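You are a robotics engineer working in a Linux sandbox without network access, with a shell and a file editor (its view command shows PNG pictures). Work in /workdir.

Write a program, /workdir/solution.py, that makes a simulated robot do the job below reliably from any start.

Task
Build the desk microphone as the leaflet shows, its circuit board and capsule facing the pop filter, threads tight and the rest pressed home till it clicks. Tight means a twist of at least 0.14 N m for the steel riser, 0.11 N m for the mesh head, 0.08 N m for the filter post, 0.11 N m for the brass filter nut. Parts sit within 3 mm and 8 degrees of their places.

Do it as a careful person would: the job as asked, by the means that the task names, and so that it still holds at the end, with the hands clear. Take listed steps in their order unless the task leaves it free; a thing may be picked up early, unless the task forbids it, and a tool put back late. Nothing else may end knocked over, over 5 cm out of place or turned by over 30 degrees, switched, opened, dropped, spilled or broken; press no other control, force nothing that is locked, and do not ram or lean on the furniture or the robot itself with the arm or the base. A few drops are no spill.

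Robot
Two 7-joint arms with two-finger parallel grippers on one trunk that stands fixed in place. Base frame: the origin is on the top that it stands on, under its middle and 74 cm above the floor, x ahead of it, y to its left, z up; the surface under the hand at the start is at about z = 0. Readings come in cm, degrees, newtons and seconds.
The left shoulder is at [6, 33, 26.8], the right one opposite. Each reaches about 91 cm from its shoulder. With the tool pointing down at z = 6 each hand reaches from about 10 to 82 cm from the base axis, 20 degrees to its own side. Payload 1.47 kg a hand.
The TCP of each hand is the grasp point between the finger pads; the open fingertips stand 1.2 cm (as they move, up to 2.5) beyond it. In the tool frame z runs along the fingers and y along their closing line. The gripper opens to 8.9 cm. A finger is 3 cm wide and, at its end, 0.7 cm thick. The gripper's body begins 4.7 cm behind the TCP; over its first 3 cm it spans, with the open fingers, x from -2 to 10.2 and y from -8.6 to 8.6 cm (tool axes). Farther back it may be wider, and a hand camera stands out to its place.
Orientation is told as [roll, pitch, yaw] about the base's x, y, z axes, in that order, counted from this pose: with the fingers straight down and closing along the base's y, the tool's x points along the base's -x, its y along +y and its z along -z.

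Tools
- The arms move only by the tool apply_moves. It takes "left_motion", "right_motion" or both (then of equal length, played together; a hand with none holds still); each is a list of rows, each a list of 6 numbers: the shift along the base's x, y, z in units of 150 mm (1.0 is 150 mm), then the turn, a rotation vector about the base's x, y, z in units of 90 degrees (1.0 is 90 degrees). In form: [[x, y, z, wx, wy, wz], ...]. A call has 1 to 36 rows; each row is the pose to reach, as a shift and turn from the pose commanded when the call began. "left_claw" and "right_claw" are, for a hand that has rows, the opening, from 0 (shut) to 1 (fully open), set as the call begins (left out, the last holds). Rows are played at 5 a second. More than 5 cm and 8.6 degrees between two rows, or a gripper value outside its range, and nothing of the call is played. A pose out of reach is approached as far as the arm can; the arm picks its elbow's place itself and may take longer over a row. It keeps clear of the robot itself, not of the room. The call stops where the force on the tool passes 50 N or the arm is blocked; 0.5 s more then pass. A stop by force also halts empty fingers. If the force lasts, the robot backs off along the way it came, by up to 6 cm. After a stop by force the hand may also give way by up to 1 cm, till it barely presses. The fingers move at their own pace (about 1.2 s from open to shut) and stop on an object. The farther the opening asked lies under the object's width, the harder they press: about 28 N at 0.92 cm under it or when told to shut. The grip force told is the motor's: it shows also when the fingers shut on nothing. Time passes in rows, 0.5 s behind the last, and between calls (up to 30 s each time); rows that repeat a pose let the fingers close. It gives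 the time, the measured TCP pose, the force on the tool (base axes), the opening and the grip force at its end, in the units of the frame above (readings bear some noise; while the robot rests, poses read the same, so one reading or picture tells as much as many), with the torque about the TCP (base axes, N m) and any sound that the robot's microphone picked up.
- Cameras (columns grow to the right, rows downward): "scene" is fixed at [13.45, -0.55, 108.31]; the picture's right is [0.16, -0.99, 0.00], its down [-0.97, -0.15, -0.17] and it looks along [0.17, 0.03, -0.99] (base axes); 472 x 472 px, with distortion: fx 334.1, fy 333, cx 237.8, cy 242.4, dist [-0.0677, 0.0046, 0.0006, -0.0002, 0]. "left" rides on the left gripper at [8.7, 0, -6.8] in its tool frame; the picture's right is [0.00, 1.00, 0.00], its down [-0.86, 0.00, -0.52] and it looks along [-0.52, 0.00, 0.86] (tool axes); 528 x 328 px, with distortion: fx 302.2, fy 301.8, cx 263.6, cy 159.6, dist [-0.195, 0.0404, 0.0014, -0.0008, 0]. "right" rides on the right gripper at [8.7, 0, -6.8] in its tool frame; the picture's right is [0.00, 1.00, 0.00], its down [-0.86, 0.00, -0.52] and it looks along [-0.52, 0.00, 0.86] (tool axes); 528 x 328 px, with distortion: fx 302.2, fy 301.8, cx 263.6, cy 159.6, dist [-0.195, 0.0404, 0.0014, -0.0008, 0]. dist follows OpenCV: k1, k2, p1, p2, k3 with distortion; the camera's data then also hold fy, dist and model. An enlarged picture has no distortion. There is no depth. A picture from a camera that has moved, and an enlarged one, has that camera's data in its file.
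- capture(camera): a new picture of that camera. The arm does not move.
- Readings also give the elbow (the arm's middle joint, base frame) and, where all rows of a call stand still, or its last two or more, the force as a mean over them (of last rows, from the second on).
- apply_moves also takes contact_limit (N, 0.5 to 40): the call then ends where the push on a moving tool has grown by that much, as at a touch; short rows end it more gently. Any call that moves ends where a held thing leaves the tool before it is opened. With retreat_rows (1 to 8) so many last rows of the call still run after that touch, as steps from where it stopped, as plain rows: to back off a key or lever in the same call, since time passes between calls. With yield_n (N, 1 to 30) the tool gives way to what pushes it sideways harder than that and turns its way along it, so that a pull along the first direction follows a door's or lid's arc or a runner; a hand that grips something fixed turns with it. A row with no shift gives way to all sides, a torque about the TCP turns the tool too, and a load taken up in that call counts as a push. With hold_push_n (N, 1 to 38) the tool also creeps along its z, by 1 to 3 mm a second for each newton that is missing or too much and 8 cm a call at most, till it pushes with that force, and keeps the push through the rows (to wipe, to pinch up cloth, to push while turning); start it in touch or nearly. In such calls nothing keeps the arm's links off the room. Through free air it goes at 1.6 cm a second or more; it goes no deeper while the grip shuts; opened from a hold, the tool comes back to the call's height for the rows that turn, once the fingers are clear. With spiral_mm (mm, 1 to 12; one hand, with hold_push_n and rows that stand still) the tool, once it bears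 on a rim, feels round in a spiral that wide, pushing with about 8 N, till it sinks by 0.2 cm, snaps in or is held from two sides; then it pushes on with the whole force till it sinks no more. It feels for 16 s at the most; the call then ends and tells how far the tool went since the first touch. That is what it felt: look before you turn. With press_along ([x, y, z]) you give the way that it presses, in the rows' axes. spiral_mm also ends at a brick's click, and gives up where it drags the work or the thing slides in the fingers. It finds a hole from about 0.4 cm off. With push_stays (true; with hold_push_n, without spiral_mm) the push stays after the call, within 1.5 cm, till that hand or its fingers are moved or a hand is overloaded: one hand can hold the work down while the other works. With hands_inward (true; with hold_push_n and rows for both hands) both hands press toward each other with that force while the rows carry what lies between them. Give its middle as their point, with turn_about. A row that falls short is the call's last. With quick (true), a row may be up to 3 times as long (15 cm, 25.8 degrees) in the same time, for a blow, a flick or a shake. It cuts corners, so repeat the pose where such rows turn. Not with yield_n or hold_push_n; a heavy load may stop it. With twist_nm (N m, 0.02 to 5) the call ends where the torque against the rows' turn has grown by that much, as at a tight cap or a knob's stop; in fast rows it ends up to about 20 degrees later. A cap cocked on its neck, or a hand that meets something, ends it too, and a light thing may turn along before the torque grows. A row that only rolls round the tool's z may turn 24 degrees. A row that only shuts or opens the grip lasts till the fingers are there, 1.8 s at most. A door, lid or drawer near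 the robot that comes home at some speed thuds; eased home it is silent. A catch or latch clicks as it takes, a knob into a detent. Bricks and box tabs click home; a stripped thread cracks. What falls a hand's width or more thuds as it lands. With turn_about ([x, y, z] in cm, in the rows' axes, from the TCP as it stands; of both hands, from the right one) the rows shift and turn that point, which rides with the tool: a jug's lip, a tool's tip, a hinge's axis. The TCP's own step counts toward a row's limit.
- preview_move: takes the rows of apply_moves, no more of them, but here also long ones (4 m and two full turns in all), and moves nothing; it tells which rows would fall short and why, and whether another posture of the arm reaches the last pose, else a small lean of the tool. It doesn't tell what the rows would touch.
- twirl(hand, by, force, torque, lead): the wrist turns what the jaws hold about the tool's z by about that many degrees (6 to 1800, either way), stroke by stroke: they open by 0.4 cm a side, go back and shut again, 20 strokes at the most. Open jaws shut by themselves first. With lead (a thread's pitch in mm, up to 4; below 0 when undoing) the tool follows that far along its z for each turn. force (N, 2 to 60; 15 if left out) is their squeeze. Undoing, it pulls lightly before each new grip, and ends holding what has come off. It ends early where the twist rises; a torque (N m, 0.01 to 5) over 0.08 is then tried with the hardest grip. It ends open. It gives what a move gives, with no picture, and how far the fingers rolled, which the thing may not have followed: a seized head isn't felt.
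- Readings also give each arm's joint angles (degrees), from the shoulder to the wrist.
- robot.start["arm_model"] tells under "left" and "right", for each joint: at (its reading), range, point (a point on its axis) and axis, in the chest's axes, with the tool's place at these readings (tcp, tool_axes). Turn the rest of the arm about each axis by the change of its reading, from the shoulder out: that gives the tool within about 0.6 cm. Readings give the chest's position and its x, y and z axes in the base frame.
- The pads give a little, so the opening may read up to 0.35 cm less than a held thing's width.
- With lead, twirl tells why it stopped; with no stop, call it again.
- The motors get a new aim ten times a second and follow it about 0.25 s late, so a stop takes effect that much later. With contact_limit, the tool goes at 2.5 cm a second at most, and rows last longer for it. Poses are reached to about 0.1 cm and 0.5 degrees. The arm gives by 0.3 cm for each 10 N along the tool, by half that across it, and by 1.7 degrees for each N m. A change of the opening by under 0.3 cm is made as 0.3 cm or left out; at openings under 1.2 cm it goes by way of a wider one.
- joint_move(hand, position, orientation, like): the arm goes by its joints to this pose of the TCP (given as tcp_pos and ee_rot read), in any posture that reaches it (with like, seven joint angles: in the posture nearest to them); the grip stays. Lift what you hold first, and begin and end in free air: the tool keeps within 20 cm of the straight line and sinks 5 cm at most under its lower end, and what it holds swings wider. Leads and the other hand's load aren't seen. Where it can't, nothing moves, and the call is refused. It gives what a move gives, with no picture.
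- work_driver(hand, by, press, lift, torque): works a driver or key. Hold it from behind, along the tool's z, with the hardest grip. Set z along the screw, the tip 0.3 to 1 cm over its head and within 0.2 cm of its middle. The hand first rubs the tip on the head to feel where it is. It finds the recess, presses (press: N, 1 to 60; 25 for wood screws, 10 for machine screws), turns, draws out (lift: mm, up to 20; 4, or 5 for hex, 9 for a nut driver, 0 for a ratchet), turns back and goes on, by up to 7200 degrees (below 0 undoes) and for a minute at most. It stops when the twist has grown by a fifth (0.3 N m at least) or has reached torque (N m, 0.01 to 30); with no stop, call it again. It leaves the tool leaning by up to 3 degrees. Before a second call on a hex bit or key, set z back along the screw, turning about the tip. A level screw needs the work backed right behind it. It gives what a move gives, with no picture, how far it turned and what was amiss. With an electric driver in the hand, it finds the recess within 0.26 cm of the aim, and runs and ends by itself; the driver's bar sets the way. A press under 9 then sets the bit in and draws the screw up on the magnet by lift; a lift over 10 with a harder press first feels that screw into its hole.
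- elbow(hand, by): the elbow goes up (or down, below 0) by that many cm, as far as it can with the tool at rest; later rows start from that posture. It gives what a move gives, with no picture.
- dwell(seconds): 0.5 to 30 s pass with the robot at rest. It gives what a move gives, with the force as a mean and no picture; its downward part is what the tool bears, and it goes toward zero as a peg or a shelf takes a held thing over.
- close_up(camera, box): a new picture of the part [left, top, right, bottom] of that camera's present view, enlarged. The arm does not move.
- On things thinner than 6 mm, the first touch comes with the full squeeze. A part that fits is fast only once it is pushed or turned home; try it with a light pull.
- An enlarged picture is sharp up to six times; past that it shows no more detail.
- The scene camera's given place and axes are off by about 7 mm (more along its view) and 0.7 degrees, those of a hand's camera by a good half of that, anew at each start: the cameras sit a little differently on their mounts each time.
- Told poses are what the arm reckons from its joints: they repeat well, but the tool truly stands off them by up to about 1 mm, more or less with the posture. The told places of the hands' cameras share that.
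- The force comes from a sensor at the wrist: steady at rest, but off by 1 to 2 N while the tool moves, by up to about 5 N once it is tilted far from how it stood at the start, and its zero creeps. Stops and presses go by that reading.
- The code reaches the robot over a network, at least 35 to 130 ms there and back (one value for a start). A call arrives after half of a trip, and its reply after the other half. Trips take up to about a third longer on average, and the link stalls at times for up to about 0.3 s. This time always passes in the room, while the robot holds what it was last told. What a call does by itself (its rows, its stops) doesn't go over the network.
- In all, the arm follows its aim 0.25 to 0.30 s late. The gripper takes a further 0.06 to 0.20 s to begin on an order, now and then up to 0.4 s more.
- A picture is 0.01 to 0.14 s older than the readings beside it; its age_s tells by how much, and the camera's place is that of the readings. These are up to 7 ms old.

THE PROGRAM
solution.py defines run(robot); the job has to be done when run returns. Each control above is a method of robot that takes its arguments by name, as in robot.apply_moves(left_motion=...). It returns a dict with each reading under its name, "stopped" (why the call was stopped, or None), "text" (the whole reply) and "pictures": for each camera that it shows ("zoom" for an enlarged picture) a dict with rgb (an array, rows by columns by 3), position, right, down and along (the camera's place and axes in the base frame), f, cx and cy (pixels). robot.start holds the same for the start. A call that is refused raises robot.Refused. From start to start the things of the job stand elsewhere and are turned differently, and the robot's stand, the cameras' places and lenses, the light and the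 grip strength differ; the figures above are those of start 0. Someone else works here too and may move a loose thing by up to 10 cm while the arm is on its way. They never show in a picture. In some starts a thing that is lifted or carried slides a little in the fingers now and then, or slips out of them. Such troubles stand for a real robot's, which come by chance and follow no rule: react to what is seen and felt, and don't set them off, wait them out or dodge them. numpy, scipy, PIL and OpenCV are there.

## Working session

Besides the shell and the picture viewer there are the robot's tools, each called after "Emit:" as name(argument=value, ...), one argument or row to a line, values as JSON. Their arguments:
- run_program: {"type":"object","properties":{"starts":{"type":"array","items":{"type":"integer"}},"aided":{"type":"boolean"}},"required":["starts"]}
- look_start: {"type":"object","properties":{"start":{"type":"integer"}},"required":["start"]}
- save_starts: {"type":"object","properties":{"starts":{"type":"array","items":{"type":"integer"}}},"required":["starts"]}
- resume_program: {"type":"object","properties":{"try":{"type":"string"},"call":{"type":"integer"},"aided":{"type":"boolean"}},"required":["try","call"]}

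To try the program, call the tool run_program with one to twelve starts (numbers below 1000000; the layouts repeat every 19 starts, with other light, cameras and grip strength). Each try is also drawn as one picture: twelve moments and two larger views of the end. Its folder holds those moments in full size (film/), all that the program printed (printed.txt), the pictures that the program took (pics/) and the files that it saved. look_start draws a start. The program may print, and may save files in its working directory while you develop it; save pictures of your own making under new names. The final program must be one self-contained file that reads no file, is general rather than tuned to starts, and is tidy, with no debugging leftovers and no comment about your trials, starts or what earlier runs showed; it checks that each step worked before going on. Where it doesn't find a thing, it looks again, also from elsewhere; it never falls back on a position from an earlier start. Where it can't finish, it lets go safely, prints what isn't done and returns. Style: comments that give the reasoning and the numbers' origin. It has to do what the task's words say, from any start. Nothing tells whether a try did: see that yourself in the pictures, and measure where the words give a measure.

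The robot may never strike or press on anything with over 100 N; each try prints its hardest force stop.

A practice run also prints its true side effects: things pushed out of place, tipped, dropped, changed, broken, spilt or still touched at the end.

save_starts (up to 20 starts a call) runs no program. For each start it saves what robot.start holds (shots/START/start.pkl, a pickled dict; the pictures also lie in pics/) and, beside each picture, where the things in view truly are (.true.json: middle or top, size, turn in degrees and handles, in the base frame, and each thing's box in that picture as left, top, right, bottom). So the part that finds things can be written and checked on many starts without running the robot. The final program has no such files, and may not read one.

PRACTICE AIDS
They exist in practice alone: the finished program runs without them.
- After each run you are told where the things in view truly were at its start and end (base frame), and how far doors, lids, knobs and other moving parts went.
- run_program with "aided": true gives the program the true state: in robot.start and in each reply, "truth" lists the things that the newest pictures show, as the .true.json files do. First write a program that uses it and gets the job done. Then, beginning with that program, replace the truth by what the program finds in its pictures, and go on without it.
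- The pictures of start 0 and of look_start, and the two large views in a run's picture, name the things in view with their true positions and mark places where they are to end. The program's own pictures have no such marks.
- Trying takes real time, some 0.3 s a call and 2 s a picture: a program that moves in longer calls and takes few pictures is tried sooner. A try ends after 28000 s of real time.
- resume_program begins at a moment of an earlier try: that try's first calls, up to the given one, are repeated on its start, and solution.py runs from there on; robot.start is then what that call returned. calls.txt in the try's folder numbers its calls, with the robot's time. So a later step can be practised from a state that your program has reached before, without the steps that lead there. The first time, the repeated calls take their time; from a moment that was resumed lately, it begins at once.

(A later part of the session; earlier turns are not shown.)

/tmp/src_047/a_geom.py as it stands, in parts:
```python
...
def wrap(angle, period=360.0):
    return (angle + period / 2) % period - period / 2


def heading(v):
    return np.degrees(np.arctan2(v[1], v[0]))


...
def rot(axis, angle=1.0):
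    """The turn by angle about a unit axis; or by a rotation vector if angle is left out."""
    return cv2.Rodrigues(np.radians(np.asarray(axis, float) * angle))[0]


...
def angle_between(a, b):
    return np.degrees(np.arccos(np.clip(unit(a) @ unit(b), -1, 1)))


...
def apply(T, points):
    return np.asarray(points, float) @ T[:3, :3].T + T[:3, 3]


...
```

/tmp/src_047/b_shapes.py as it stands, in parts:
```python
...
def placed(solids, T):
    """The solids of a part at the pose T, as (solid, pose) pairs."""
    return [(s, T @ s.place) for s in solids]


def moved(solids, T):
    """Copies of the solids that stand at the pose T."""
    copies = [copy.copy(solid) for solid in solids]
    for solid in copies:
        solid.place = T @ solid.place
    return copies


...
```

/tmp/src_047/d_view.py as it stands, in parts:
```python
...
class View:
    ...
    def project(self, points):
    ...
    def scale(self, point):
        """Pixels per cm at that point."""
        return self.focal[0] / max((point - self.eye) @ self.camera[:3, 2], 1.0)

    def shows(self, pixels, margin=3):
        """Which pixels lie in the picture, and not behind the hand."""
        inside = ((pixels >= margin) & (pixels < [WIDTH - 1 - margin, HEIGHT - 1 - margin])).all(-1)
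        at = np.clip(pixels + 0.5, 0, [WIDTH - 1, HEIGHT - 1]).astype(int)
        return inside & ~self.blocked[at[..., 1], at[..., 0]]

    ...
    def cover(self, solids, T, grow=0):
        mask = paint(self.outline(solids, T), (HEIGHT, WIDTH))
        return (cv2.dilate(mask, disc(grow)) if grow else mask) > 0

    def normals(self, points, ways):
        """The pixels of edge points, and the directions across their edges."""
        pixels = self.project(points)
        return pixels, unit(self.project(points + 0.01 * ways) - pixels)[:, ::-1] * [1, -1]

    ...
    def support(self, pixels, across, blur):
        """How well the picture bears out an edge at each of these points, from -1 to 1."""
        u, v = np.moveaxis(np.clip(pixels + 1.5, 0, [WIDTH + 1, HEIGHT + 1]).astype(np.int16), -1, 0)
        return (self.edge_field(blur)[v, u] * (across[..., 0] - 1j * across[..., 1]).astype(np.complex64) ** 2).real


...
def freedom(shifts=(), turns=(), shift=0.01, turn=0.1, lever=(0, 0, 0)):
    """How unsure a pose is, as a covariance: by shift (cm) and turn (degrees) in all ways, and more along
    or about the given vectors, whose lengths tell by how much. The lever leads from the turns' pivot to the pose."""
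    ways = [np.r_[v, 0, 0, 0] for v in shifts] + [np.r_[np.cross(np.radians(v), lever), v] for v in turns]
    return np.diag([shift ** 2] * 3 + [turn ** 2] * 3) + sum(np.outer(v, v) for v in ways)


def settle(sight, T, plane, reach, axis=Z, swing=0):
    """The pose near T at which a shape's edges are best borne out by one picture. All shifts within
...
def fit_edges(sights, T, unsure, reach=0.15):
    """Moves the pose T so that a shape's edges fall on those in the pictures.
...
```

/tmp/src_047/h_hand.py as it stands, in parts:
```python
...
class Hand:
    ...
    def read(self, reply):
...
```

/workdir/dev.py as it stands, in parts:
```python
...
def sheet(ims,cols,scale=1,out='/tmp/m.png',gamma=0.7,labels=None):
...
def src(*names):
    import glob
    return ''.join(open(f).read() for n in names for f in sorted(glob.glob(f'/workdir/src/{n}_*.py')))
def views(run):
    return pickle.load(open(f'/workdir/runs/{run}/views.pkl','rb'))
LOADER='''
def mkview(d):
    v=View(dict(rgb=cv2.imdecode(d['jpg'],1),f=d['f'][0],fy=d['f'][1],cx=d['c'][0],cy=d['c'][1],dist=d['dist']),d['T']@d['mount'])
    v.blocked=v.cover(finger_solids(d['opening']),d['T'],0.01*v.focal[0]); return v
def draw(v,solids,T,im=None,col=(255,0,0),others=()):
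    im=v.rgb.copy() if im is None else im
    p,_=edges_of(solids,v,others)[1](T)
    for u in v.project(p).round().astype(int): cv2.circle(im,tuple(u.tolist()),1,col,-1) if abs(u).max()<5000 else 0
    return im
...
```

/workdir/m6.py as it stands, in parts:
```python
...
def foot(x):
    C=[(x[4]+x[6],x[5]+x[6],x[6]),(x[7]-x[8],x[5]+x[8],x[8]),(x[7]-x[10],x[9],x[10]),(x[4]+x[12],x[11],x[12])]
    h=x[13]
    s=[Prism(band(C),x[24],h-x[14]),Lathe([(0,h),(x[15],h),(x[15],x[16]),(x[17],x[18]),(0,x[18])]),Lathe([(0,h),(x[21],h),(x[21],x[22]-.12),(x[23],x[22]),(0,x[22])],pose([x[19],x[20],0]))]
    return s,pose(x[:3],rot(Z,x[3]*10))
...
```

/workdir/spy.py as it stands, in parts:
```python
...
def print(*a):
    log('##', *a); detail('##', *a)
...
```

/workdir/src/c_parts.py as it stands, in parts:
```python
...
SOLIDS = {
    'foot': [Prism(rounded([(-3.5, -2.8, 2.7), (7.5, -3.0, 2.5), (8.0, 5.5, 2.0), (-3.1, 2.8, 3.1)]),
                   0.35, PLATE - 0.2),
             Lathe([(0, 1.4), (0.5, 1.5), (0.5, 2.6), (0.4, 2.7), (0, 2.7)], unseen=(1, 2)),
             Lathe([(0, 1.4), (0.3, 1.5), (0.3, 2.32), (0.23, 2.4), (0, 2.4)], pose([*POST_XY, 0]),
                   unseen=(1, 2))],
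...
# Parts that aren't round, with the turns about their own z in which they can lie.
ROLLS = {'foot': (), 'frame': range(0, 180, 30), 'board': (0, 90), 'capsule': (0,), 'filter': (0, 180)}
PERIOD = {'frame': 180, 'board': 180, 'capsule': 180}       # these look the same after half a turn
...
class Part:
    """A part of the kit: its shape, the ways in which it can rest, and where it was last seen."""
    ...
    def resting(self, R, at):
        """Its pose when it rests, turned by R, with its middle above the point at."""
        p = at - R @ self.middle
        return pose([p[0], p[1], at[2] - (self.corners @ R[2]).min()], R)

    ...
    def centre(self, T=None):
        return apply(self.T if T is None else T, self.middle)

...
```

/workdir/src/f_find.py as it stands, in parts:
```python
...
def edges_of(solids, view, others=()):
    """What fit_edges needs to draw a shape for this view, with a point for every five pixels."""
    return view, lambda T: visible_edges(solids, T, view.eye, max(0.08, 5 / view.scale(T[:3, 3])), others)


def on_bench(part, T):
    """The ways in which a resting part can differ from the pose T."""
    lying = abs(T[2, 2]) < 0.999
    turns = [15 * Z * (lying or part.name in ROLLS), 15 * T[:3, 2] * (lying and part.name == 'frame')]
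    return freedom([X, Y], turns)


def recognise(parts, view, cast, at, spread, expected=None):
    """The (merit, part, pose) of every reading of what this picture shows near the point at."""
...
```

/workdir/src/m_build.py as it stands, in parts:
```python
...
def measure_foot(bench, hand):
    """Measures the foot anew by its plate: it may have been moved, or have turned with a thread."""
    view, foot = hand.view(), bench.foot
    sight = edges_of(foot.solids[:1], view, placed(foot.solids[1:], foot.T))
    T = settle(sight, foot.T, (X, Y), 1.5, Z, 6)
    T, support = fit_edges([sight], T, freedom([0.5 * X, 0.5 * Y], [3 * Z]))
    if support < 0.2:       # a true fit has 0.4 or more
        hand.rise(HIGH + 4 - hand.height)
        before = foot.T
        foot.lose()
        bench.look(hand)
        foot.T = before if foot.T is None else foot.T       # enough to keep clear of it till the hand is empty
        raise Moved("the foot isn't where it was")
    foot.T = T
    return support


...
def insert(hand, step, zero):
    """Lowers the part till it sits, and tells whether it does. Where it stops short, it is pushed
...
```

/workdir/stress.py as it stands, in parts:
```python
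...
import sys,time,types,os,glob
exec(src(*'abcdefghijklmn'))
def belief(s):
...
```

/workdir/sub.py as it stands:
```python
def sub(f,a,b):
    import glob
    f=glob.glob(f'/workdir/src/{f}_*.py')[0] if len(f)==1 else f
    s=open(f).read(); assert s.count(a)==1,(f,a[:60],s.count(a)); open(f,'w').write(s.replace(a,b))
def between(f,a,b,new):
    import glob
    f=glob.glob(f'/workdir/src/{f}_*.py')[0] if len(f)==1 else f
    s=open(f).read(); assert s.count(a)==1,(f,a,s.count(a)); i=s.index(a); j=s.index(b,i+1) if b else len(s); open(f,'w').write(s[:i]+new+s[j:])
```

```bash
cd /workdir && for s in 50 51 52 53 56 58 60; do echo == $s; f=runs/049_start$s/log.txt; n=$(grep -n DROP $f | tail -1 | cut -d: -f1); tail -n +$n $f | grep -E 'ON SEAT|LANDED|##|CRASH|STOP|TAKE|filter_err|inserted|BUILT|DROP|identify.*\] [a-z]' | head -11 | cut -c1-160; done
```

```text
== 50
[292 495s] DROP frame row 21 of 45 foot frame [-23.5  12.   10.4]
[296 502s] ## Setback: the frame slipped out of the fingers.
[352 602s]    identify [54. 20.] frame 0.69 [-0.44 -0.08 -0.65] tilt 90.0/76
[352 602s] LANDED frame [56.2, 18.5, 2.6] tilt 76 foot frame [-22.1  22.2   2.6] belief [-0.44 -0.08 -0.65] tilt 90.0/76
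[352 602s] TAKE frame left shifting_grips at [52.7 20.6  3. ] yaw -36 lean 35 w 3.90/4.70
[360 613s] ## Setback: the frame isn't where it was.
[427 722s]    identify [57. 37.] frame 0.82 [ 1.6  18.33 -0.65] tilt 90.0/76
[428 722s] TAKE post right next_grips at [ 49.1 -16.6  12.4] yaw -160 lean 0 w 1.35/3.15
[448 762s] TAKE deck left next_grips at [20.8 -7.7  3.3] yaw -210 lean 0 w 3.28/5.08
[469 801s] TAKE board left next_grips at [47.  -1.   2.7] yaw 9 lean 0 w 1.60/3.40
[492 838s] TAKE sleeve left next_grips at [37.5 14.9  4.9] yaw -210 lean 0 w 4.04/5.84
== 51
[1001 1647s] DROP nut row 22 of 31 foot frame [ 7.7  5.6 26.9]
[1005 1654s] ## Setback: the nut slipped out of the fingers.
[1014 1667s] ## seated nut 0.03 -0.0
[1014 1667s]    ON SEAT nut False [45.4, 8.8, 2.3]
[1020 1673s]    identify [41.  7.] nut 1.18 [-0.02 -0.01  0.  ] tilt 0.0/0
[1020 1673s] LANDED nut [45.4, 8.8, 2.3] tilt 0 foot frame [5.5 4.3 2.3] belief [-0.02 -0.01  0.  ] tilt 0.0/0
[1020 1673s] ## Not done: there is no way to take the nut.
== 52
[912 1381s] DROP post row 28 of 58 foot frame [-2.6  3.3 33.4]
[916 1386s] ## Setback: the post slipped out of the fingers.
[920 1390s]    identify [42. -0.] post 1.01 [0.04 0.   0.  ] tilt 0.1/0
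[920 1390s] LANDED post [46.8, -3.4, 8.8] tilt 0 foot frame [-3.2  3.6  8.8] belief [0.04 0.   0.  ] tilt 0.1/0
[920 1390s] TAKE post left shifting_grips at [46.8 -3.4 16.2] yaw -240 lean 0 w 1.30/3.10
[933 1413s] ## Setback: the jaws missed the post.
[939 1424s]    identify [42. -0.] post 1.03 [ 0.04 -0.02  0.  ] tilt 0.1/0
[939 1424s] TAKE post right shifting_grips at [46.9 -3.5 16.2] yaw -60 lean 0 w 1.30/3.10
[946 1433s] ## Setback: the post isn't where it was.
[952 1440s]    identify [42. -0.] post 1.01 [ 0.02 -0.01  0.  ] tilt 0.1/0
[952 1440s] TAKE post right shifting_grips at [46.9 -3.5 16.2] yaw -60 lean 0 w 1.30/3.10
== 53
[395 654s] DROP capsule row 21 of 41 foot frame [13.4 25.3 13.7]
[399 660s] ## Setback: the capsule slipped out of the fingers.
[408 670s]    identify [ 51. -38.] capsule 0.69 [ 0.08 -0.07 -0.56] tilt 98.9/79
[409 670s] LANDED capsule [50.3, -37.9, 1.3] tilt 79 foot frame [ 7.8 41.2  1.3] belief [ 0.08 -0.07 -0.56] tilt 98.9/79
[409 670s] TAKE capsule right next_grips at [ 50.2 -37.    3. ] yaw -78 lean 35 w 2.74/4.54
[416 678s] ## Setback: the capsule lies otherwise than it seemed.
[416 678s] TAKE capsule right next_grips at [ 50.5 -37.7   3.7] yaw -114 lean 0 w 0.90/2.70
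[429 689s] ## Setback: the capsule lies otherwise than it seemed.
[429 689s] TAKE capsule right next_grips at [ 50.2 -37.3   3. ] yaw -79 lean 35 w 2.74/4.54
[444 710s] ## Setback: the jaws missed the capsule.
[458 727s]    identify [ 51. -39.] capsule 0.97 [-0.08  0.47  0.61] tilt 180.0/79
== 56
[990 1820s] DROP filter row 13 of 40 foot frame [-10.5 -44.6  22.3]
[994 1826s] ## Setback: the filter slipped out of the fingers.
[1119 1994s] LANDED filter [4.6, -40.9, 3.9] tilt 0 foot frame [-10.5 -39.9   3.9] belief False
[1119 1994s] ## Not done: the filter can't be found.
== 58
[532 861s] DROP capsule row 29 of 54 foot frame [-31.6  13.9   8.5]
[536 867s] ## Setback: the capsule slipped out of the fingers.
[542 878s]    identify [34. -1.] capsule 0.94 [-0.52 -0.76  0.41] tilt 0.0/102
[543 878s] LANDED capsule [33.7, -1.3, 1.5] tilt 102 foot frame [-24.    5.5   1.5] belief [-0.52 -0.76  0.41] tilt 0.0/102
[543 878s] TAKE capsule left shifting_grips at [32.9 -2.2  3. ] yaw 24 lean 20 w 1.80/3.60
[558 905s] ## Setback: the jaws missed the capsule.
[564 918s]    identify [34. -1.] capsule 0.86 [-0.19 -0.35  0.41] tilt 0.0/102
[564 918s] TAKE capsule left shifting_grips at [33.3 -1.6  3.9] yaw 31 lean 20 w 0.92/2.45
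[578 942s] ## Setback: the jaws missed the capsule.
[584 954s]    identify [34. -1.] capsule 0.86 [-0.21 -0.36  0.41] tilt 0.0/102
[584 954s] TAKE capsule right shifting_grips at [33.3 -1.6  3. ] yaw 31 lean 20 w 1.80/2.60
== 60
[835 1419s] DROP post row 14 of 24 foot frame [ 7.1 -6.3 15.8]
[839 1426s] ## Setback: the post slipped out of the fingers.
[845 1431s]    identify [44. -6.] post 1.14 [-0.06  0.03  0.  ] tilt 0.0/0
[845 1431s] LANDED post [43.4, -6.0, 7.2] tilt 0 foot frame [ 7.1 -9.2  7.2] belief [-0.06  0.03  0.  ] tilt 0.0/0
[845 1431s] TAKE post right next_grips at [43.3 -6.  12.4] yaw -140 lean 0 w 1.35/3.15
[865 1459s]    inserted True in 3 calls; z -0.02 [ 0.03  0.01 -0.03] tilt 0.1/0
[915 1554s] ## post turned 1111 twist 0.19
[916 1556s]    BUILT post [ 0.01 -0.12 -0.1 ] tilt 0.5/0
[916 1556s] TAKE filter left next_grips at [ 39.5 -19.1   6.3] yaw 24 lean 0 w 0.56/2.36
[943 1608s]    inserted True in 3 calls; z 0.08 [-0.16 -0.    0.02] tilt 0.1/0 yaw 0.3
[947 1612s] ## seated filter 0.6 0.0
```

```bash
cd /workdir && tail -16 runs/049_start60/log.txt | cut -c1-420; cat > /tmp/t.py <<'E'
from dev import *
V=views('049_start60')[-6:]
for d in V: print(d['n'],d['tag'])
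sheet([cv2.imdecode(d['jpg'],1) for d in V],3,0.8,labels=[d['n'] for d in V])
E
OMP_NUM_THREADS=1 timeout 500 python3 -c "import sys; sys.path.insert(0,'.'); exec(open('/tmp/t.py').read())" | cut -c1-250
```

```text
[965 1636s]    held 0.47 [ 0.09 -0.01 -0.12] tilt 0.2/0 -> [ 0.13 -0.01 -0.08] tilt 0.3/0
[966 1636s]    target 0.26 [-0.11  0.02  0.1 ]
[971 1645s]    inserted True in 3 calls; z 0.07 [ 0.12  0.03 -0.07] tilt 0.1/0
[1112 1871s]    foot 0.51 [-0.15  0.1   0.15] tilt 0.4/0 yaw -0.1
[1113 1871s] ## seated filter 0.59 -13.0
[1113 1871s]    filter_error -13.0 (-13.0, 1)
[1117 1880s]    MOVES filter [41.3, 4.8, 17.6] -> [42.1, 4.8, 17.7] tilt 1 build_in/make_fast/square_filter
[1143 1921s]    foot 0.56 [-0.12  0.1   0.16] tilt 0.4/0 yaw 0.5
[1144 1921s] ## seated filter 0.53 -0.1
[1144 1921s]    filter_error -0.1 (1.0, 0)
[1166 1952s] ## nut turned 2223 twist 0.2
[1169 1956s]    foot 0.52 [0.1  1.24 0.16] tilt 0.3/0 yaw -0.5
[1170 1956s] ## seated filter 0.14 5.1
[1170 1956s] ## Not done: the filter can't be made out under its nut.
[1173 1964s] FINAL riser [-0.  0. -0.] t0; mount [-0.  0.  0.] t0; frame [-0.  0.  0.] t0 y-1; board [0.1 0.  0. ] t0 y-1; sleeve [0.1 0.  0. ] t0; deck [-0.  0.  0.] t0; capsule [-0.  0.  0.] t0 y-1; ring [-0.  0.  0.] t0; head [-0.  0. -0.] t0; post [-0.  0.  0.] t0; filter [0.1 0.1 0.1] t0 y0; nut [-0.  0.  0.] t0
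[1173 1964s] END real 2240 s cpu 113 s 206 views
1112 build_in/make_fast/filter_error/measure_foot
1113 build_in/make_fast/filter_error/measure_seated
1143 build_in/make_fast/filter_error/measure_foot
1144 build_in/make_fast/filter_error/measure_seated
1169 build_in/make_fast/filter_error/measure_foot
1170 build_in/make_fast/filter_error/measure_seated
```

View /tmp/m.png

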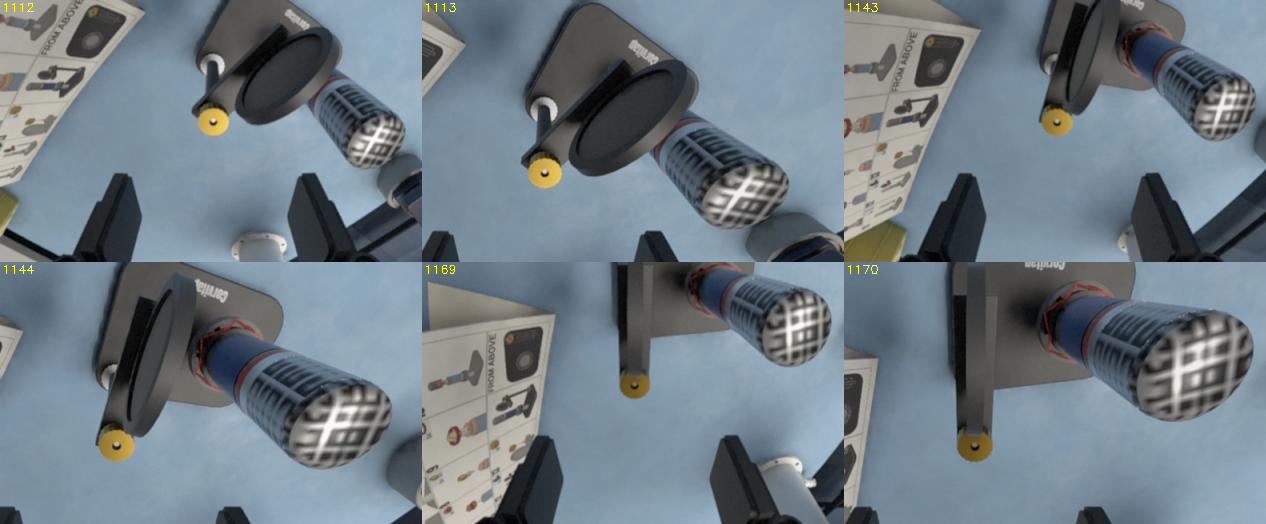

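```bash
cd /workdir && sed -n '/^def settle/,$p' src/d_view.py; cat > /tmp/t.py <<'E'
from dev import *
exec(src(*'abcdefghijk')); exec(LOADER)
import collections
R=collections.defaultdict(list)
for s in (51,52,54,56,57,60,66):
  for d in views(f'049_start{s}'):
    if not d['tag'].endswith('measure_foot') or 'foot' not in d['truth']: continue
    v=mkview(d); foot=Part('foot'); T0=d['poses']['foot']; names=[None]*3
    if d['load']:
        v.blocked|=v.cover(SOLIDS[d['load'][0]],d['T']@d['load'][1],5)
    for n,S in d['seats'].items(): foot.solids=foot.solids+moved(SOLIDS[n],S); names+=[n]*len(SOLIDS[n])
    t=d['truth']['foot']; out=[]
    for mode in (0,1):
        use=[k==0 or (mode and n in('mount','sleeve','ring','head','post')) for k,n in enumerate(names)]
        sight=edges_of([x for x,u in zip(foot.solids,use) if u],v,placed([x for x,u in zip(foot.solids,use) if not u],T0))
        T=settle(sight,T0,(X,Y),1.5,Z,6); T,sup=fit_edges([sight],T,freedom([0.5*X,0.5*Y],[3*Z]))
        e=np.linalg.norm((foot.centre(T)-t['centre'])[:2]); out+=[e,abs(wrap(heading(T[:3,0])-t['yaw'])),sup]
    R[len(d['seats'])].append(out)
for k in sorted(R):
    a=np.array(R[k]); print(k,len(a),'mean',a.mean(0).round(2),'max',a.max(0).round(2)[[0,1,3,4]],'minsup',a.min(0)[[2,5]].round(2))
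E
OMP_NUM_THREADS=1 timeout 500 python3 -c "import sys; sys.path.insert(0,'.'); exec(open('/tmp/t.py').read())" | cut -c1-250
```

```text
def settle(sight, T, plane, reach, axis=Z, swing=0):
    """The pose near T at which a shape's edges are best borne out by one picture. All shifts within
    reach along the plane's two vectors are tried, with all turns within swing about the axis."""
    view, edges = sight
    points, ways = edges(T)
    seen = np.flatnonzero(view.shows(view.project(points), -20))
    if len(seen) < 8:
        return T
    seen = seen[::max(1, len(seen) // 120)]
    points, ways, middle = points[seen], ways[seen], points[seen].mean(0)
    step = max(2.0 / view.scale(middle), reach / 10)
    line = np.arange(-int(reach / step), int(reach / step) + 1) * step
    grid = np.stack(np.meshgrid(line, line), -1).reshape(-1, 2)
    grid = grid[np.hypot(*grid.T) <= reach + step / 2]
    shifts = (view.project(middle + grid @ np.array(plane)) - view.project(middle)).astype(np.float32)
    count = int(np.radians(swing) * np.linalg.norm(points - middle, axis=1).max() / (1.5 * step))
    best = -np.inf, T
    for angle in np.linspace(-swing, swing, 2 * count + 1) if count else [0]:
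        R = rot(axis, angle)
        pixels, across = view.normals(middle + (points - middle) @ R.T, ways @ R.T)
        merit = view.support(pixels.astype(np.float32) + shifts[:, None], across, 1.8).mean(1)
        merit -= 0.03 * ((grid ** 2).sum(1) / reach ** 2 + (angle / max(swing, 1)) ** 2)    # of equals, the nearest
        if merit.max() > best[0]:
            best = merit.max(), shifted(turned(T, R, middle), grid[merit.argmax()] @ np.array(plane))
    return best[1]


def fit_edges(sights, T, unsure, reach=0.15):
    """Moves the pose T so that a shape's edges fall on those in the pictures.

    sights: (view, edges) pairs, where edges(T) gives the points and directions to be seen.
    reach: how far off (cm) the edges may be at first. Returns the pose, and how well the
    pictures bear out its edges (0 for a wrong pose, 0.5 to 1 for a right one).
    """
    stiffness, moved, support = np.linalg.inv(unsure), np.zeros(6), []
    for k, reach in enumerate(np.minimum(reach, [1, 0.12, 0.08, 0.06, 0.04, 0.04])):
        if k % 3 == 0:
            drawn, drawn_at = [edges(T) for _, edges in sights], inv(T)
        rows, misses, weights, support = [], [], [], []
        for (view, _), (points, ways) in zip(sights, drawn):
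            points, ways = apply(T @ drawn_at, points), ways @ (T @ drawn_at)[:3, :3].T
            seen = view.shows(view.project(points))
            if seen.sum() < 8:
                continue
            points, (pixels, across) = points[seen], view.normals(points[seen], ways[seen])
            scale = view.scale(points.mean(0))
            near = max(reach * scale, 2.0)
            offset, clear = view.nearest_edges(pixels, across, near)
            clear *= np.clip(view.support(pixels + across * offset[:, None], across, 1.0), 0, 1)
            support.append(view.support(pixels, across, 1.0))
            pull = np.stack([((view.project(points + 0.01 * e) - pixels) * across).sum(1) for e in np.eye(3)], 1) * 100
            rows.append(np.c_[pull, np.radians(np.cross(points - T[:3, 3], pull))] / scale)
            misses.append(offset / scale)
            # The errors of a picture's points go together; they count as 20 readings of 0.02 cm each.
            weights.append(clear / (1 + (offset / (0.4 * near)) ** 2) * 20 / len(points) / max(0.02, reach / 3) ** 2)
        if not rows:
            return T, 0.0
        J, miss, weight = np.vstack(rows), np.concatenate(misses), np.concatenate(weights)
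        step = np.linalg.solve(J.T @ (J * weight[:, None]) + stiffness, J.T @ (weight * miss) - stiffness @ moved)
        moved += step
        T = pose(T[:3, 3] + step[:3], rot(step[3:]) @ T[:3, :3])
    return T, float(np.concatenate(support).mean())


0 7 mean [0.09 0.43 0.8  0.09 0.43 0.8 ] max [0.14 0.82 0.14 0.82] minsup [0.7 0.7]
1 8 mean [0.09 0.44 0.86 0.09 0.44 0.86] max [0.19 0.73 0.19 0.73] minsup [0.78 0.78]
2 8 mean [0.08 0.37 0.78 0.07 0.35 0.6 ] max [0.27 0.5  0.19 0.45] minsup [0.69 0.51]
3 7 mean [0.11 0.33 0.75 0.11 0.33 0.61] max [0.25 0.58 0.22 0.48] minsup [0.53 0.46]
4 7 mean [0.07 0.4  0.8  0.06 0.36 0.56] max [0.14 0.6  0.1  0.56] minsup [0.74 0.48]
5 7 mean [0.18 0.42 0.73 0.14 0.5  0.58] max [0.51 0.68 0.2  0.92] minsup [0.67 0.48]
6 8 mean [0.1  0.43 0.71 0.09 0.39 0.57] max [0.24 0.69 0.19 0.56] minsup [0.56 0.5 ]
7 12 mean [0.08 0.28 0.74 0.08 0.24 0.57] max [0.14 0.74 0.14 0.56] minsup [0.65 0.51]
8 8 mean [0.17 0.35 0.67 0.16 0.36 0.52] max [0.29 0.66 0.25 0.75] minsup [0.59 0.46]
9 6 mean [0.14 0.62 0.7  0.14 0.63 0.57] max [0.3  2.16 0.2  2.19] minsup [0.48 0.44]
10 6 mean [0.1  0.32 0.65 0.12 0.37 0.52] max [0.23 0.5  0.26 0.63] minsup [0.62 0.49]
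11 14 mean [0.29 0.74 0.51 0.15 0.38 0.43] max [1.24 1.98 0.26 0.88] minsup [0.36 0.31]
```

```bash
cd /workdir && sed -i "s/use=\[k==0 or (mode and n in('mount','sleeve','ring','head','post')) for k,n in enumerate(names)\]/use=[(k==0 or n in('mount','sleeve','ring','head','post')) if not mode else n!='filter' for k,n in enumerate(names)]/" /tmp/t.py; OMP_NUM_THREADS=1 timeout 500 python3 -c "import sys; sys.path.insert(0,'.'); exec(open('/tmp/t.py').read())" | cut -c1-250; cat > /tmp/t2.py <<'E'
from dev import *
ims=[];lab=[]
for run,ns in (('049_start57',(1119,)),('049_start66',(1079,)),('049_start53',(408,416,458)),('049_start58',(542,564))):
    for d in views(run):
        if d['n'] in ns or (d['n'] in [n+k for n in ns for k in range(-4,12)] and 'confirm' in d['tag'] and len(ns)==1):
            if 'identify' in d['tag']: ims.append(cv2.imdecode(d['jpg'],1)); lab.append(f"{run[-2:]} {d['n']}")
for d in views('049_start54'):
    if d['part']=='nut' and 'confirm' in d['tag']: ims.append(cv2.imdecode(d['jpg'],1)); lab.append(f"54 {d['n']} up")
sheet(ims[:12],4,0.65,labels=lab)
E
OMP_NUM_THREADS=1 timeout 500 python3 -c "import sys; sys.path.insert(0,'.'); exec(open('/tmp/t2.py').read())"
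```

```text
0 7 mean [0.09 0.43 0.8  0.09 0.42 0.77] max [0.14 0.82 0.15 0.8 ] minsup [0.7  0.66]
1 8 mean [0.09 0.44 0.86 0.09 0.4  0.71] max [0.19 0.73 0.19 0.6 ] minsup [0.78 0.66]
2 8 mean [0.07 0.35 0.6  0.06 0.36 0.59] max [0.19 0.45 0.12 0.5 ] minsup [0.51 0.54]
3 7 mean [0.11 0.33 0.61 0.11 0.36 0.58] max [0.22 0.48 0.2  0.49] minsup [0.46 0.46]
4 7 mean [0.06 0.36 0.56 0.06 0.32 0.5 ] max [0.1  0.56 0.1  0.55] minsup [0.48 0.44]
5 7 mean [0.14 0.5  0.58 0.14 0.48 0.52] max [0.2  0.92 0.2  0.92] minsup [0.48 0.45]
6 8 mean [0.09 0.39 0.57 0.09 0.36 0.55] max [0.19 0.56 0.2  0.52] minsup [0.5  0.41]
7 12 mean [0.08 0.24 0.57 0.08 0.23 0.51] max [0.14 0.56 0.16 0.46] minsup [0.51 0.4 ]
8 8 mean [0.16 0.36 0.52 0.16 0.43 0.5 ] max [0.25 0.75 0.25 0.81] minsup [0.46 0.41]
9 6 mean [0.14 0.63 0.57 0.13 0.5  0.58] max [0.2  2.19 0.19 0.92] minsup [0.44 0.45]
10 6 mean [0.12 0.37 0.52 0.12 0.37 0.52] max [0.26 0.63 0.26 0.63] minsup [0.49 0.49]
11 14 mean [0.15 0.38 0.43 0.15 0.3  0.44] max [0.26 0.88 0.26 0.87] minsup [0.31 0.3 ]
```

View /tmp/m.png

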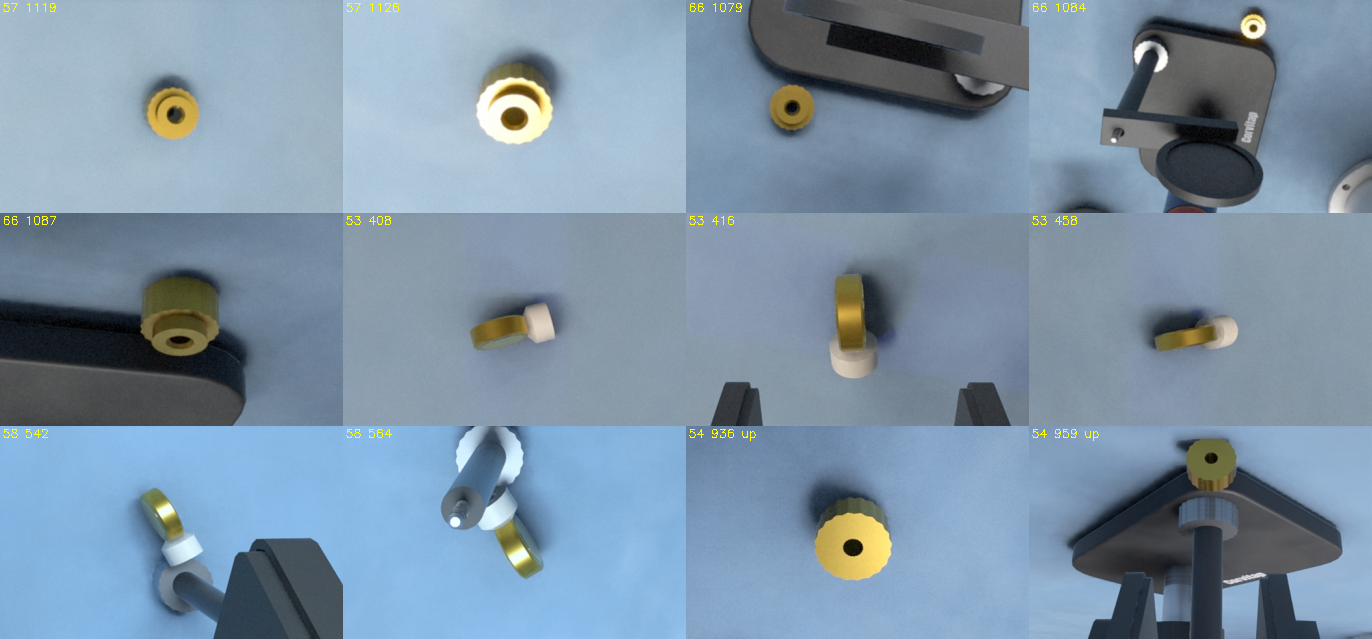

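```bash
cd /workdir && cat > /tmp/e.py <<'E'
from sub import *
sub('m','''    """Measures the foot anew by its plate: it may have been moved, or have turned with a thread."""
    view, foot = hand.view(), bench.foot
    sight = edges_of(foot.solids[:1], view, placed(foot.solids[1:], foot.T))
''','''    """Measures the foot anew, with what is built on it: it may have been moved, or have turned with a thread."""
    view, foot = hand.view(), bench.foot
    sure = len(foot.solids) - sum(len(part.solids) for part in bench.seats if part.name == 'filter')    # that may be askew
    sight = edges_of(foot.solids[:sure], view, placed(foot.solids[sure:], foot.T))
''')
sub('m','''    if support < 0.2:       # a true fit has 0.4 or more''','''    if support < 0.18:      # a true fit has 0.3 or more''')
sub('c',"""'capsule': (0,), 'filter'""","""'capsule': (0, 90), 'filter'""")
E
python3 -c "import sys; sys.path.insert(0,'.'); exec(open('/tmp/e.py').read())"; sed -n '/^class Lathe/,/^class Prism/p' src/b_shapes.py; sed -n '/^def visible_edges/,/^def /p' src/b_shapes.py; cat > /tmp/t.py <<'E'
from dev import *
exec(src(*'abcdefghijk')); exec(LOADER)
for n in ('capsule',): print([round(angle_between(R[:,2],Z)) for R in Part(n).rests])
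P=Part('nut')
for run in ('049_start57','049_start66','049_start54','049_start51'):
  for d in views(run):
    t=d['truth'].get('nut')
    if not t or 'identify' not in d['tag'] or t['centre'][2]>3 or d['load']: continue
    v=mkview(d); c=np.array(t['centre'])
    if not v.shows(v.project(c[None]),30)[0] or v.scale(c)<30: continue
    at=c+(c-v.eye)*0.7/(v.eye[2]-c[2])
    R=recognise([P],v,d['cast'],at,1.2)
    print(run[-2:],d['n'],'true',t['tilt'],'scale %.0f obl %.0f'%(v.scale(c),angle_between(v.eye-c,Z)),[(round(m,2),round(angle_between(T[:3,2],Z))) for m,_,T in R if abs(T[2,2])>.9 or m>R[0][0]-0.05])
E
OMP_NUM_THREADS=1 timeout 500 python3 -c "import sys; sys.path.insert(0,'.'); exec(open('/tmp/t.py').read())" | cut -c1-200 | head -50
```

```text
class Lathe:
    """A solid of revolution about z, given by its outline of (radius, height) corners."""

    def __init__(self, outline, place=None, unseen=()):
        self.outline = np.array(outline, float)
        self.place = pose() if place is None else place
        self.unseen = unseen        # corners that make no clean edge in a picture
        self.low = self.outline[:, 1].min() - 0.1
        cells = np.round((self.outline - [0, self.low]) / SKIN).astype(np.int32)
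        cells[cells[:, 0] == 0, 0] = -3
        section = np.zeros(tuple(cells.max(0)[::-1] + 4), np.uint8)
        cv2.fillPoly(section, [cells], 1)
        self.section = cv2.erode(section, np.ones((3, 3), np.uint8)).astype(bool)
        rims = self.corners().reshape(len(self.outline), -1, 3)
        self.pieces = np.concatenate([rims, np.roll(rims, -1, 0)], 1)     # convex, and together the whole
        self.pieces = self.pieces[np.diff(self.outline[:, 1], append=self.outline[0, 1]) > 0]

    def contains(self, p):
        col = (np.hypot(p[..., 0], p[..., 1]) / SKIN + 0.5).astype(int)
        row = ((p[..., 2] - self.low) / SKIN + 0.5).astype(int)
        return self.section[np.clip(row, 0, len(self.section) - 1),
                            np.minimum(col, self.section.shape[1] - 1)]

    def corners(self, outline=None):
        a = np.linspace(0, 2 * np.pi, 24, endpoint=False)
        return np.vstack([np.c_[r * np.cos(a), r * np.sin(a), 0 * a + z]
                          for r, z in (self.outline if outline is None else outline)])

    def surface(self):
        return self.corners(subdivided(self.outline))

    def edges(self, eye, gap):
        """Points and directions of the rims, and of the flanks' contours as seen from eye."""
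        found = []
        for i, (r, z) in enumerate(self.outline):
            if r > 0 and i not in self.unseen:
                a = np.linspace(0, 2 * np.pi, max(20, int(2 * np.pi * r / gap)), endpoint=False)
                found.append((np.c_[r * np.cos(a), r * np.sin(a), 0 * a + z],
                              np.c_[-np.sin(a), np.cos(a), 0 * a]))
            r2, z2 = self.outline[(i + 1) % len(self.outline)]
            if abs(z2 - z) > 0.25 and r > 0 and r2 > 0:
                c = (r + (r2 - r) / (z2 - z) * (eye[2] - z)) / (np.hypot(eye[0], eye[1]) + 1e-9)
                for side in (-1, 1) if abs(c) < 1 else ():
                    out = level(heading(eye) + side * np.degrees(np.arccos(c)))
                    found.append(line_points(out * r + Z * z, out * r2 + Z * z2, gap))
        return found


class Prism:
def visible_edges(solids, T, eye, gap, others=()):
    """Points and directions of the edges that are seen from eye on a part at the pose T."""
    points, ways = [], []
    bodies = placed(solids, T)
    for solid, S in bodies:
        for p, d in solid.edges(apply(inv(S), eye), gap):
            points.append(apply(S, p))
            ways.append(d @ S[:3, :3].T)
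    points, ways = np.vstack(points), np.vstack(ways)
    seen = ~hidden(points, eye, bodies + list(others))
    return points[seen], ways[seen]


[0, 99, 180, 79]
57 394 true 0 scale 33 obl 11 [(np.float32(1.03), 0), (np.float32(0.86), 180)]
57 403 true 0 scale 34 obl 22 []
57 640 true 90 scale 39 obl 7 [(np.float32(1.0), 90), (np.float32(0.63), 0), (np.float32(0.61), 180)]
57 648 true 90 scale 42 obl 5 [(np.float32(1.1), 90), (np.float32(0.63), 180), (np.float32(0.6), 0)]
57 1103 true 90 scale 56 obl 28 [(np.float32(1.05), 90), (np.float32(0.99), 0), (np.float32(0.94), 180)]
57 1119 true 180 scale 37 obl 15 [(np.float32(1.3), 0), (np.float32(1.25), 180)]
57 1126 true 180 scale 54 obl 28 [(np.float32(1.27), 0), (np.float32(1.17), 180)]
66 859 true 0 scale 38 obl 26 [(np.float32(1.25), 0), (np.float32(0.94), 180)]
66 904 true 0 scale 41 obl 18 [(np.float32(1.28), 0), (np.float32(1.0), 180)]
66 1055 true 0 scale 54 obl 29 [(np.float32(1.28), 0)]
66 1079 true 180 scale 32 obl 2 [(np.float32(1.09), 0), (np.float32(1.01), 180)]
66 1087 true 180 scale 56 obl 60 [(np.float32(0.77), 90), (np.float32(0.75), 90)]
66 1111 true 180 scale 53 obl 30 [(np.float32(1.25), 0)]
54 936 true 0 scale 54 obl 28 [(np.float32(1.37), 0), (np.float32(0.97), 180)]
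54 952 true 90 scale 32 obl 8 [(np.float32(0.72), 90), (np.float32(0.7), 0), (np.float32(0.69), 180)]
54 959 true 90 scale 36 obl 60 [(np.float32(0.71), 90), (np.float32(0.69), 90), (np.float32(0.69), 57)]
54 960 true 90 scale 55 obl 60 [(np.float32(0.66), 90), (np.float32(0.64), 57), (np.float32(0.62), 90), (np.float32(0.61), 57)]
54 982 true 90 scale 57 obl 28 [(np.float32(0.91), 90), (np.float32(0.53), 180), (np.float32(0.45), 0)]
54 992 true 90 scale 56 obl 31 [(np.float32(1.1), 180), (np.float32(1.07), 0)]
54 1009 true 0 scale 30 obl 19 [(np.float32(1.36), 0), (np.float32(1.12), 180)]
54 1016 true 0 scale 55 obl 27 [(np.float32(1.36), 0), (np.float32(1.05), 180)]
51 996 true 0 scale 54 obl 28 [(np.float32(1.37), 0), (np.float32(1.01), 180)]
```

```bash
cd /workdir && cat > /tmp/e.py <<'E'
from sub import *
sub('f','''        if share > 0.25 and merit > 0.7 * found[0][0] and len(kept) < 8 \\
                and all(k != k2 or abs(wrap(yaw - yaw2)) > 25 for k2, yaw2, _ in kept) \\
                and sum(k == k2 for k2, _, _ in kept) < 4:
''','''        others = [yaw2 for k2, yaw2, _ in kept if k2 == k]      # in the same rest
        if share > 0.25 and merit > 0.7 * found[0][0] and (not others or len(kept) < 8) \\
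                and len(others) < 4 and all(abs(wrap(yaw - yaw2)) > 25 for yaw2 in others):
''')
E
python3 -c "import sys; sys.path.insert(0,'.'); exec(open('/tmp/e.py').read())"; cat > /tmp/t.py <<'E'
from dev import *
exec(src(*'abcdefghijk')); exec(LOADER)
P=Part('nut'); ims=[]
for run,n in (('049_start57',1126),('049_start66',1111),('049_start66',1087),('049_start54',936)):
    d=[d for d in views(run) if d['n']==n][0]; t=d['truth']['nut']; v=mkview(d); c=np.array(t['centre'])
    T=P.resting(rot(Y,t['tilt']),c*[1,1,0]); sight=edges_of(P.solids,v); T=settle(sight,T,(X,Y),0.7); T,s=fit_edges([sight],T,on_bench(P,T))
    out=[]
    z=0 if t['tilt'] else 1.4
    for r in np.arange(0.2,1.12,0.03):
        a=np.linspace(0,6.28,60); p=apply(T,np.c_[r*np.cos(a),r*np.sin(a),0*a+z]); w=np.c_[-np.sin(a),np.cos(a),0*a]@T[:3,:3].T
        out.append('%.2f:%.1f'%(r,v.support(*v.normals(p,w),1.0).mean()))
    print(n,round(s,2),' '.join(out))
    u=v.project(c).astype(int); im=draw(v,P.solids,T); ims.append(np.hstack([x[max(0,u[1]-90):u[1]+90,u[0]-90:u[0]+90] for x in (v.rgb,im)]))
sheet(ims,2,1.8)
E
OMP_NUM_THREADS=1 timeout 500 python3 -c "import sys; sys.path.insert(0,'.'); exec(open('/tmp/t.py').read())" | cut -c1-320
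```

```text
1126 0.39 0.20:0.2 0.23:0.4 0.26:0.2 0.29:0.1 0.32:0.2 0.35:0.8 0.38:0.7 0.41:0.1 0.44:0.0 0.47:-0.0 0.50:0.0 0.53:0.0 0.56:0.0 0.59:0.0 0.62:0.0 0.65:0.0 0.68:0.0 0.71:0.1 0.74:0.3 0.77:0.4 0.80:0.2 0.83:0.2 0.86:0.2 0.89:0.2 0.92:0.1 0.95:0.1 0.98:0.1 1.01:0.1 1.04:0.2 1.07:0.1 1.10:0.1
1111 0.44 0.20:0.1 0.23:0.4 0.26:0.4 0.29:0.1 0.32:0.1 0.35:0.5 0.38:0.7 0.41:0.3 0.44:0.0 0.47:-0.0 0.50:-0.0 0.53:0.0 0.56:0.0 0.59:0.0 0.62:-0.0 0.65:0.0 0.68:0.0 0.71:0.1 0.74:0.4 0.77:0.3 0.80:0.2 0.83:0.2 0.86:0.2 0.89:0.2 0.92:0.2 0.95:0.1 0.98:0.1 1.01:0.1 1.04:0.1 1.07:0.1 1.10:0.0
1087 0.38 0.20:-0.0 0.23:-0.1 0.26:-0.0 0.29:0.1 0.32:0.3 0.35:0.6 0.38:0.7 0.41:0.3 0.44:0.1 0.47:0.0 0.50:-0.0 0.53:-0.0 0.56:-0.0 0.59:0.0 0.62:0.0 0.65:0.0 0.68:0.0 0.71:0.2 0.74:0.5 0.77:0.7 0.80:0.4 0.83:0.2 0.86:0.0 0.89:-0.0 0.92:-0.1 0.95:-0.0 0.98:-0.1 1.01:-0.1 1.04:-0.1 1.07:-0.1 1.10:-0.1
936 0.61 0.20:0.0 0.23:0.3 0.26:0.9 0.29:0.5 0.32:0.0 0.35:-0.0 0.38:-0.0 0.41:-0.0 0.44:-0.0 0.47:-0.0 0.50:-0.0 0.53:-0.0 0.56:-0.0 0.59:-0.0 0.62:-0.0 0.65:-0.0 0.68:-0.0 0.71:-0.0 0.74:-0.0 0.77:-0.0 0.80:-0.0 0.83:-0.0 0.86:-0.0 0.89:-0.0 0.92:-0.0 0.95:-0.0 0.98:0.0 1.01:0.2 1.04:0.6 1.07:0.6 1.10:0.2
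```

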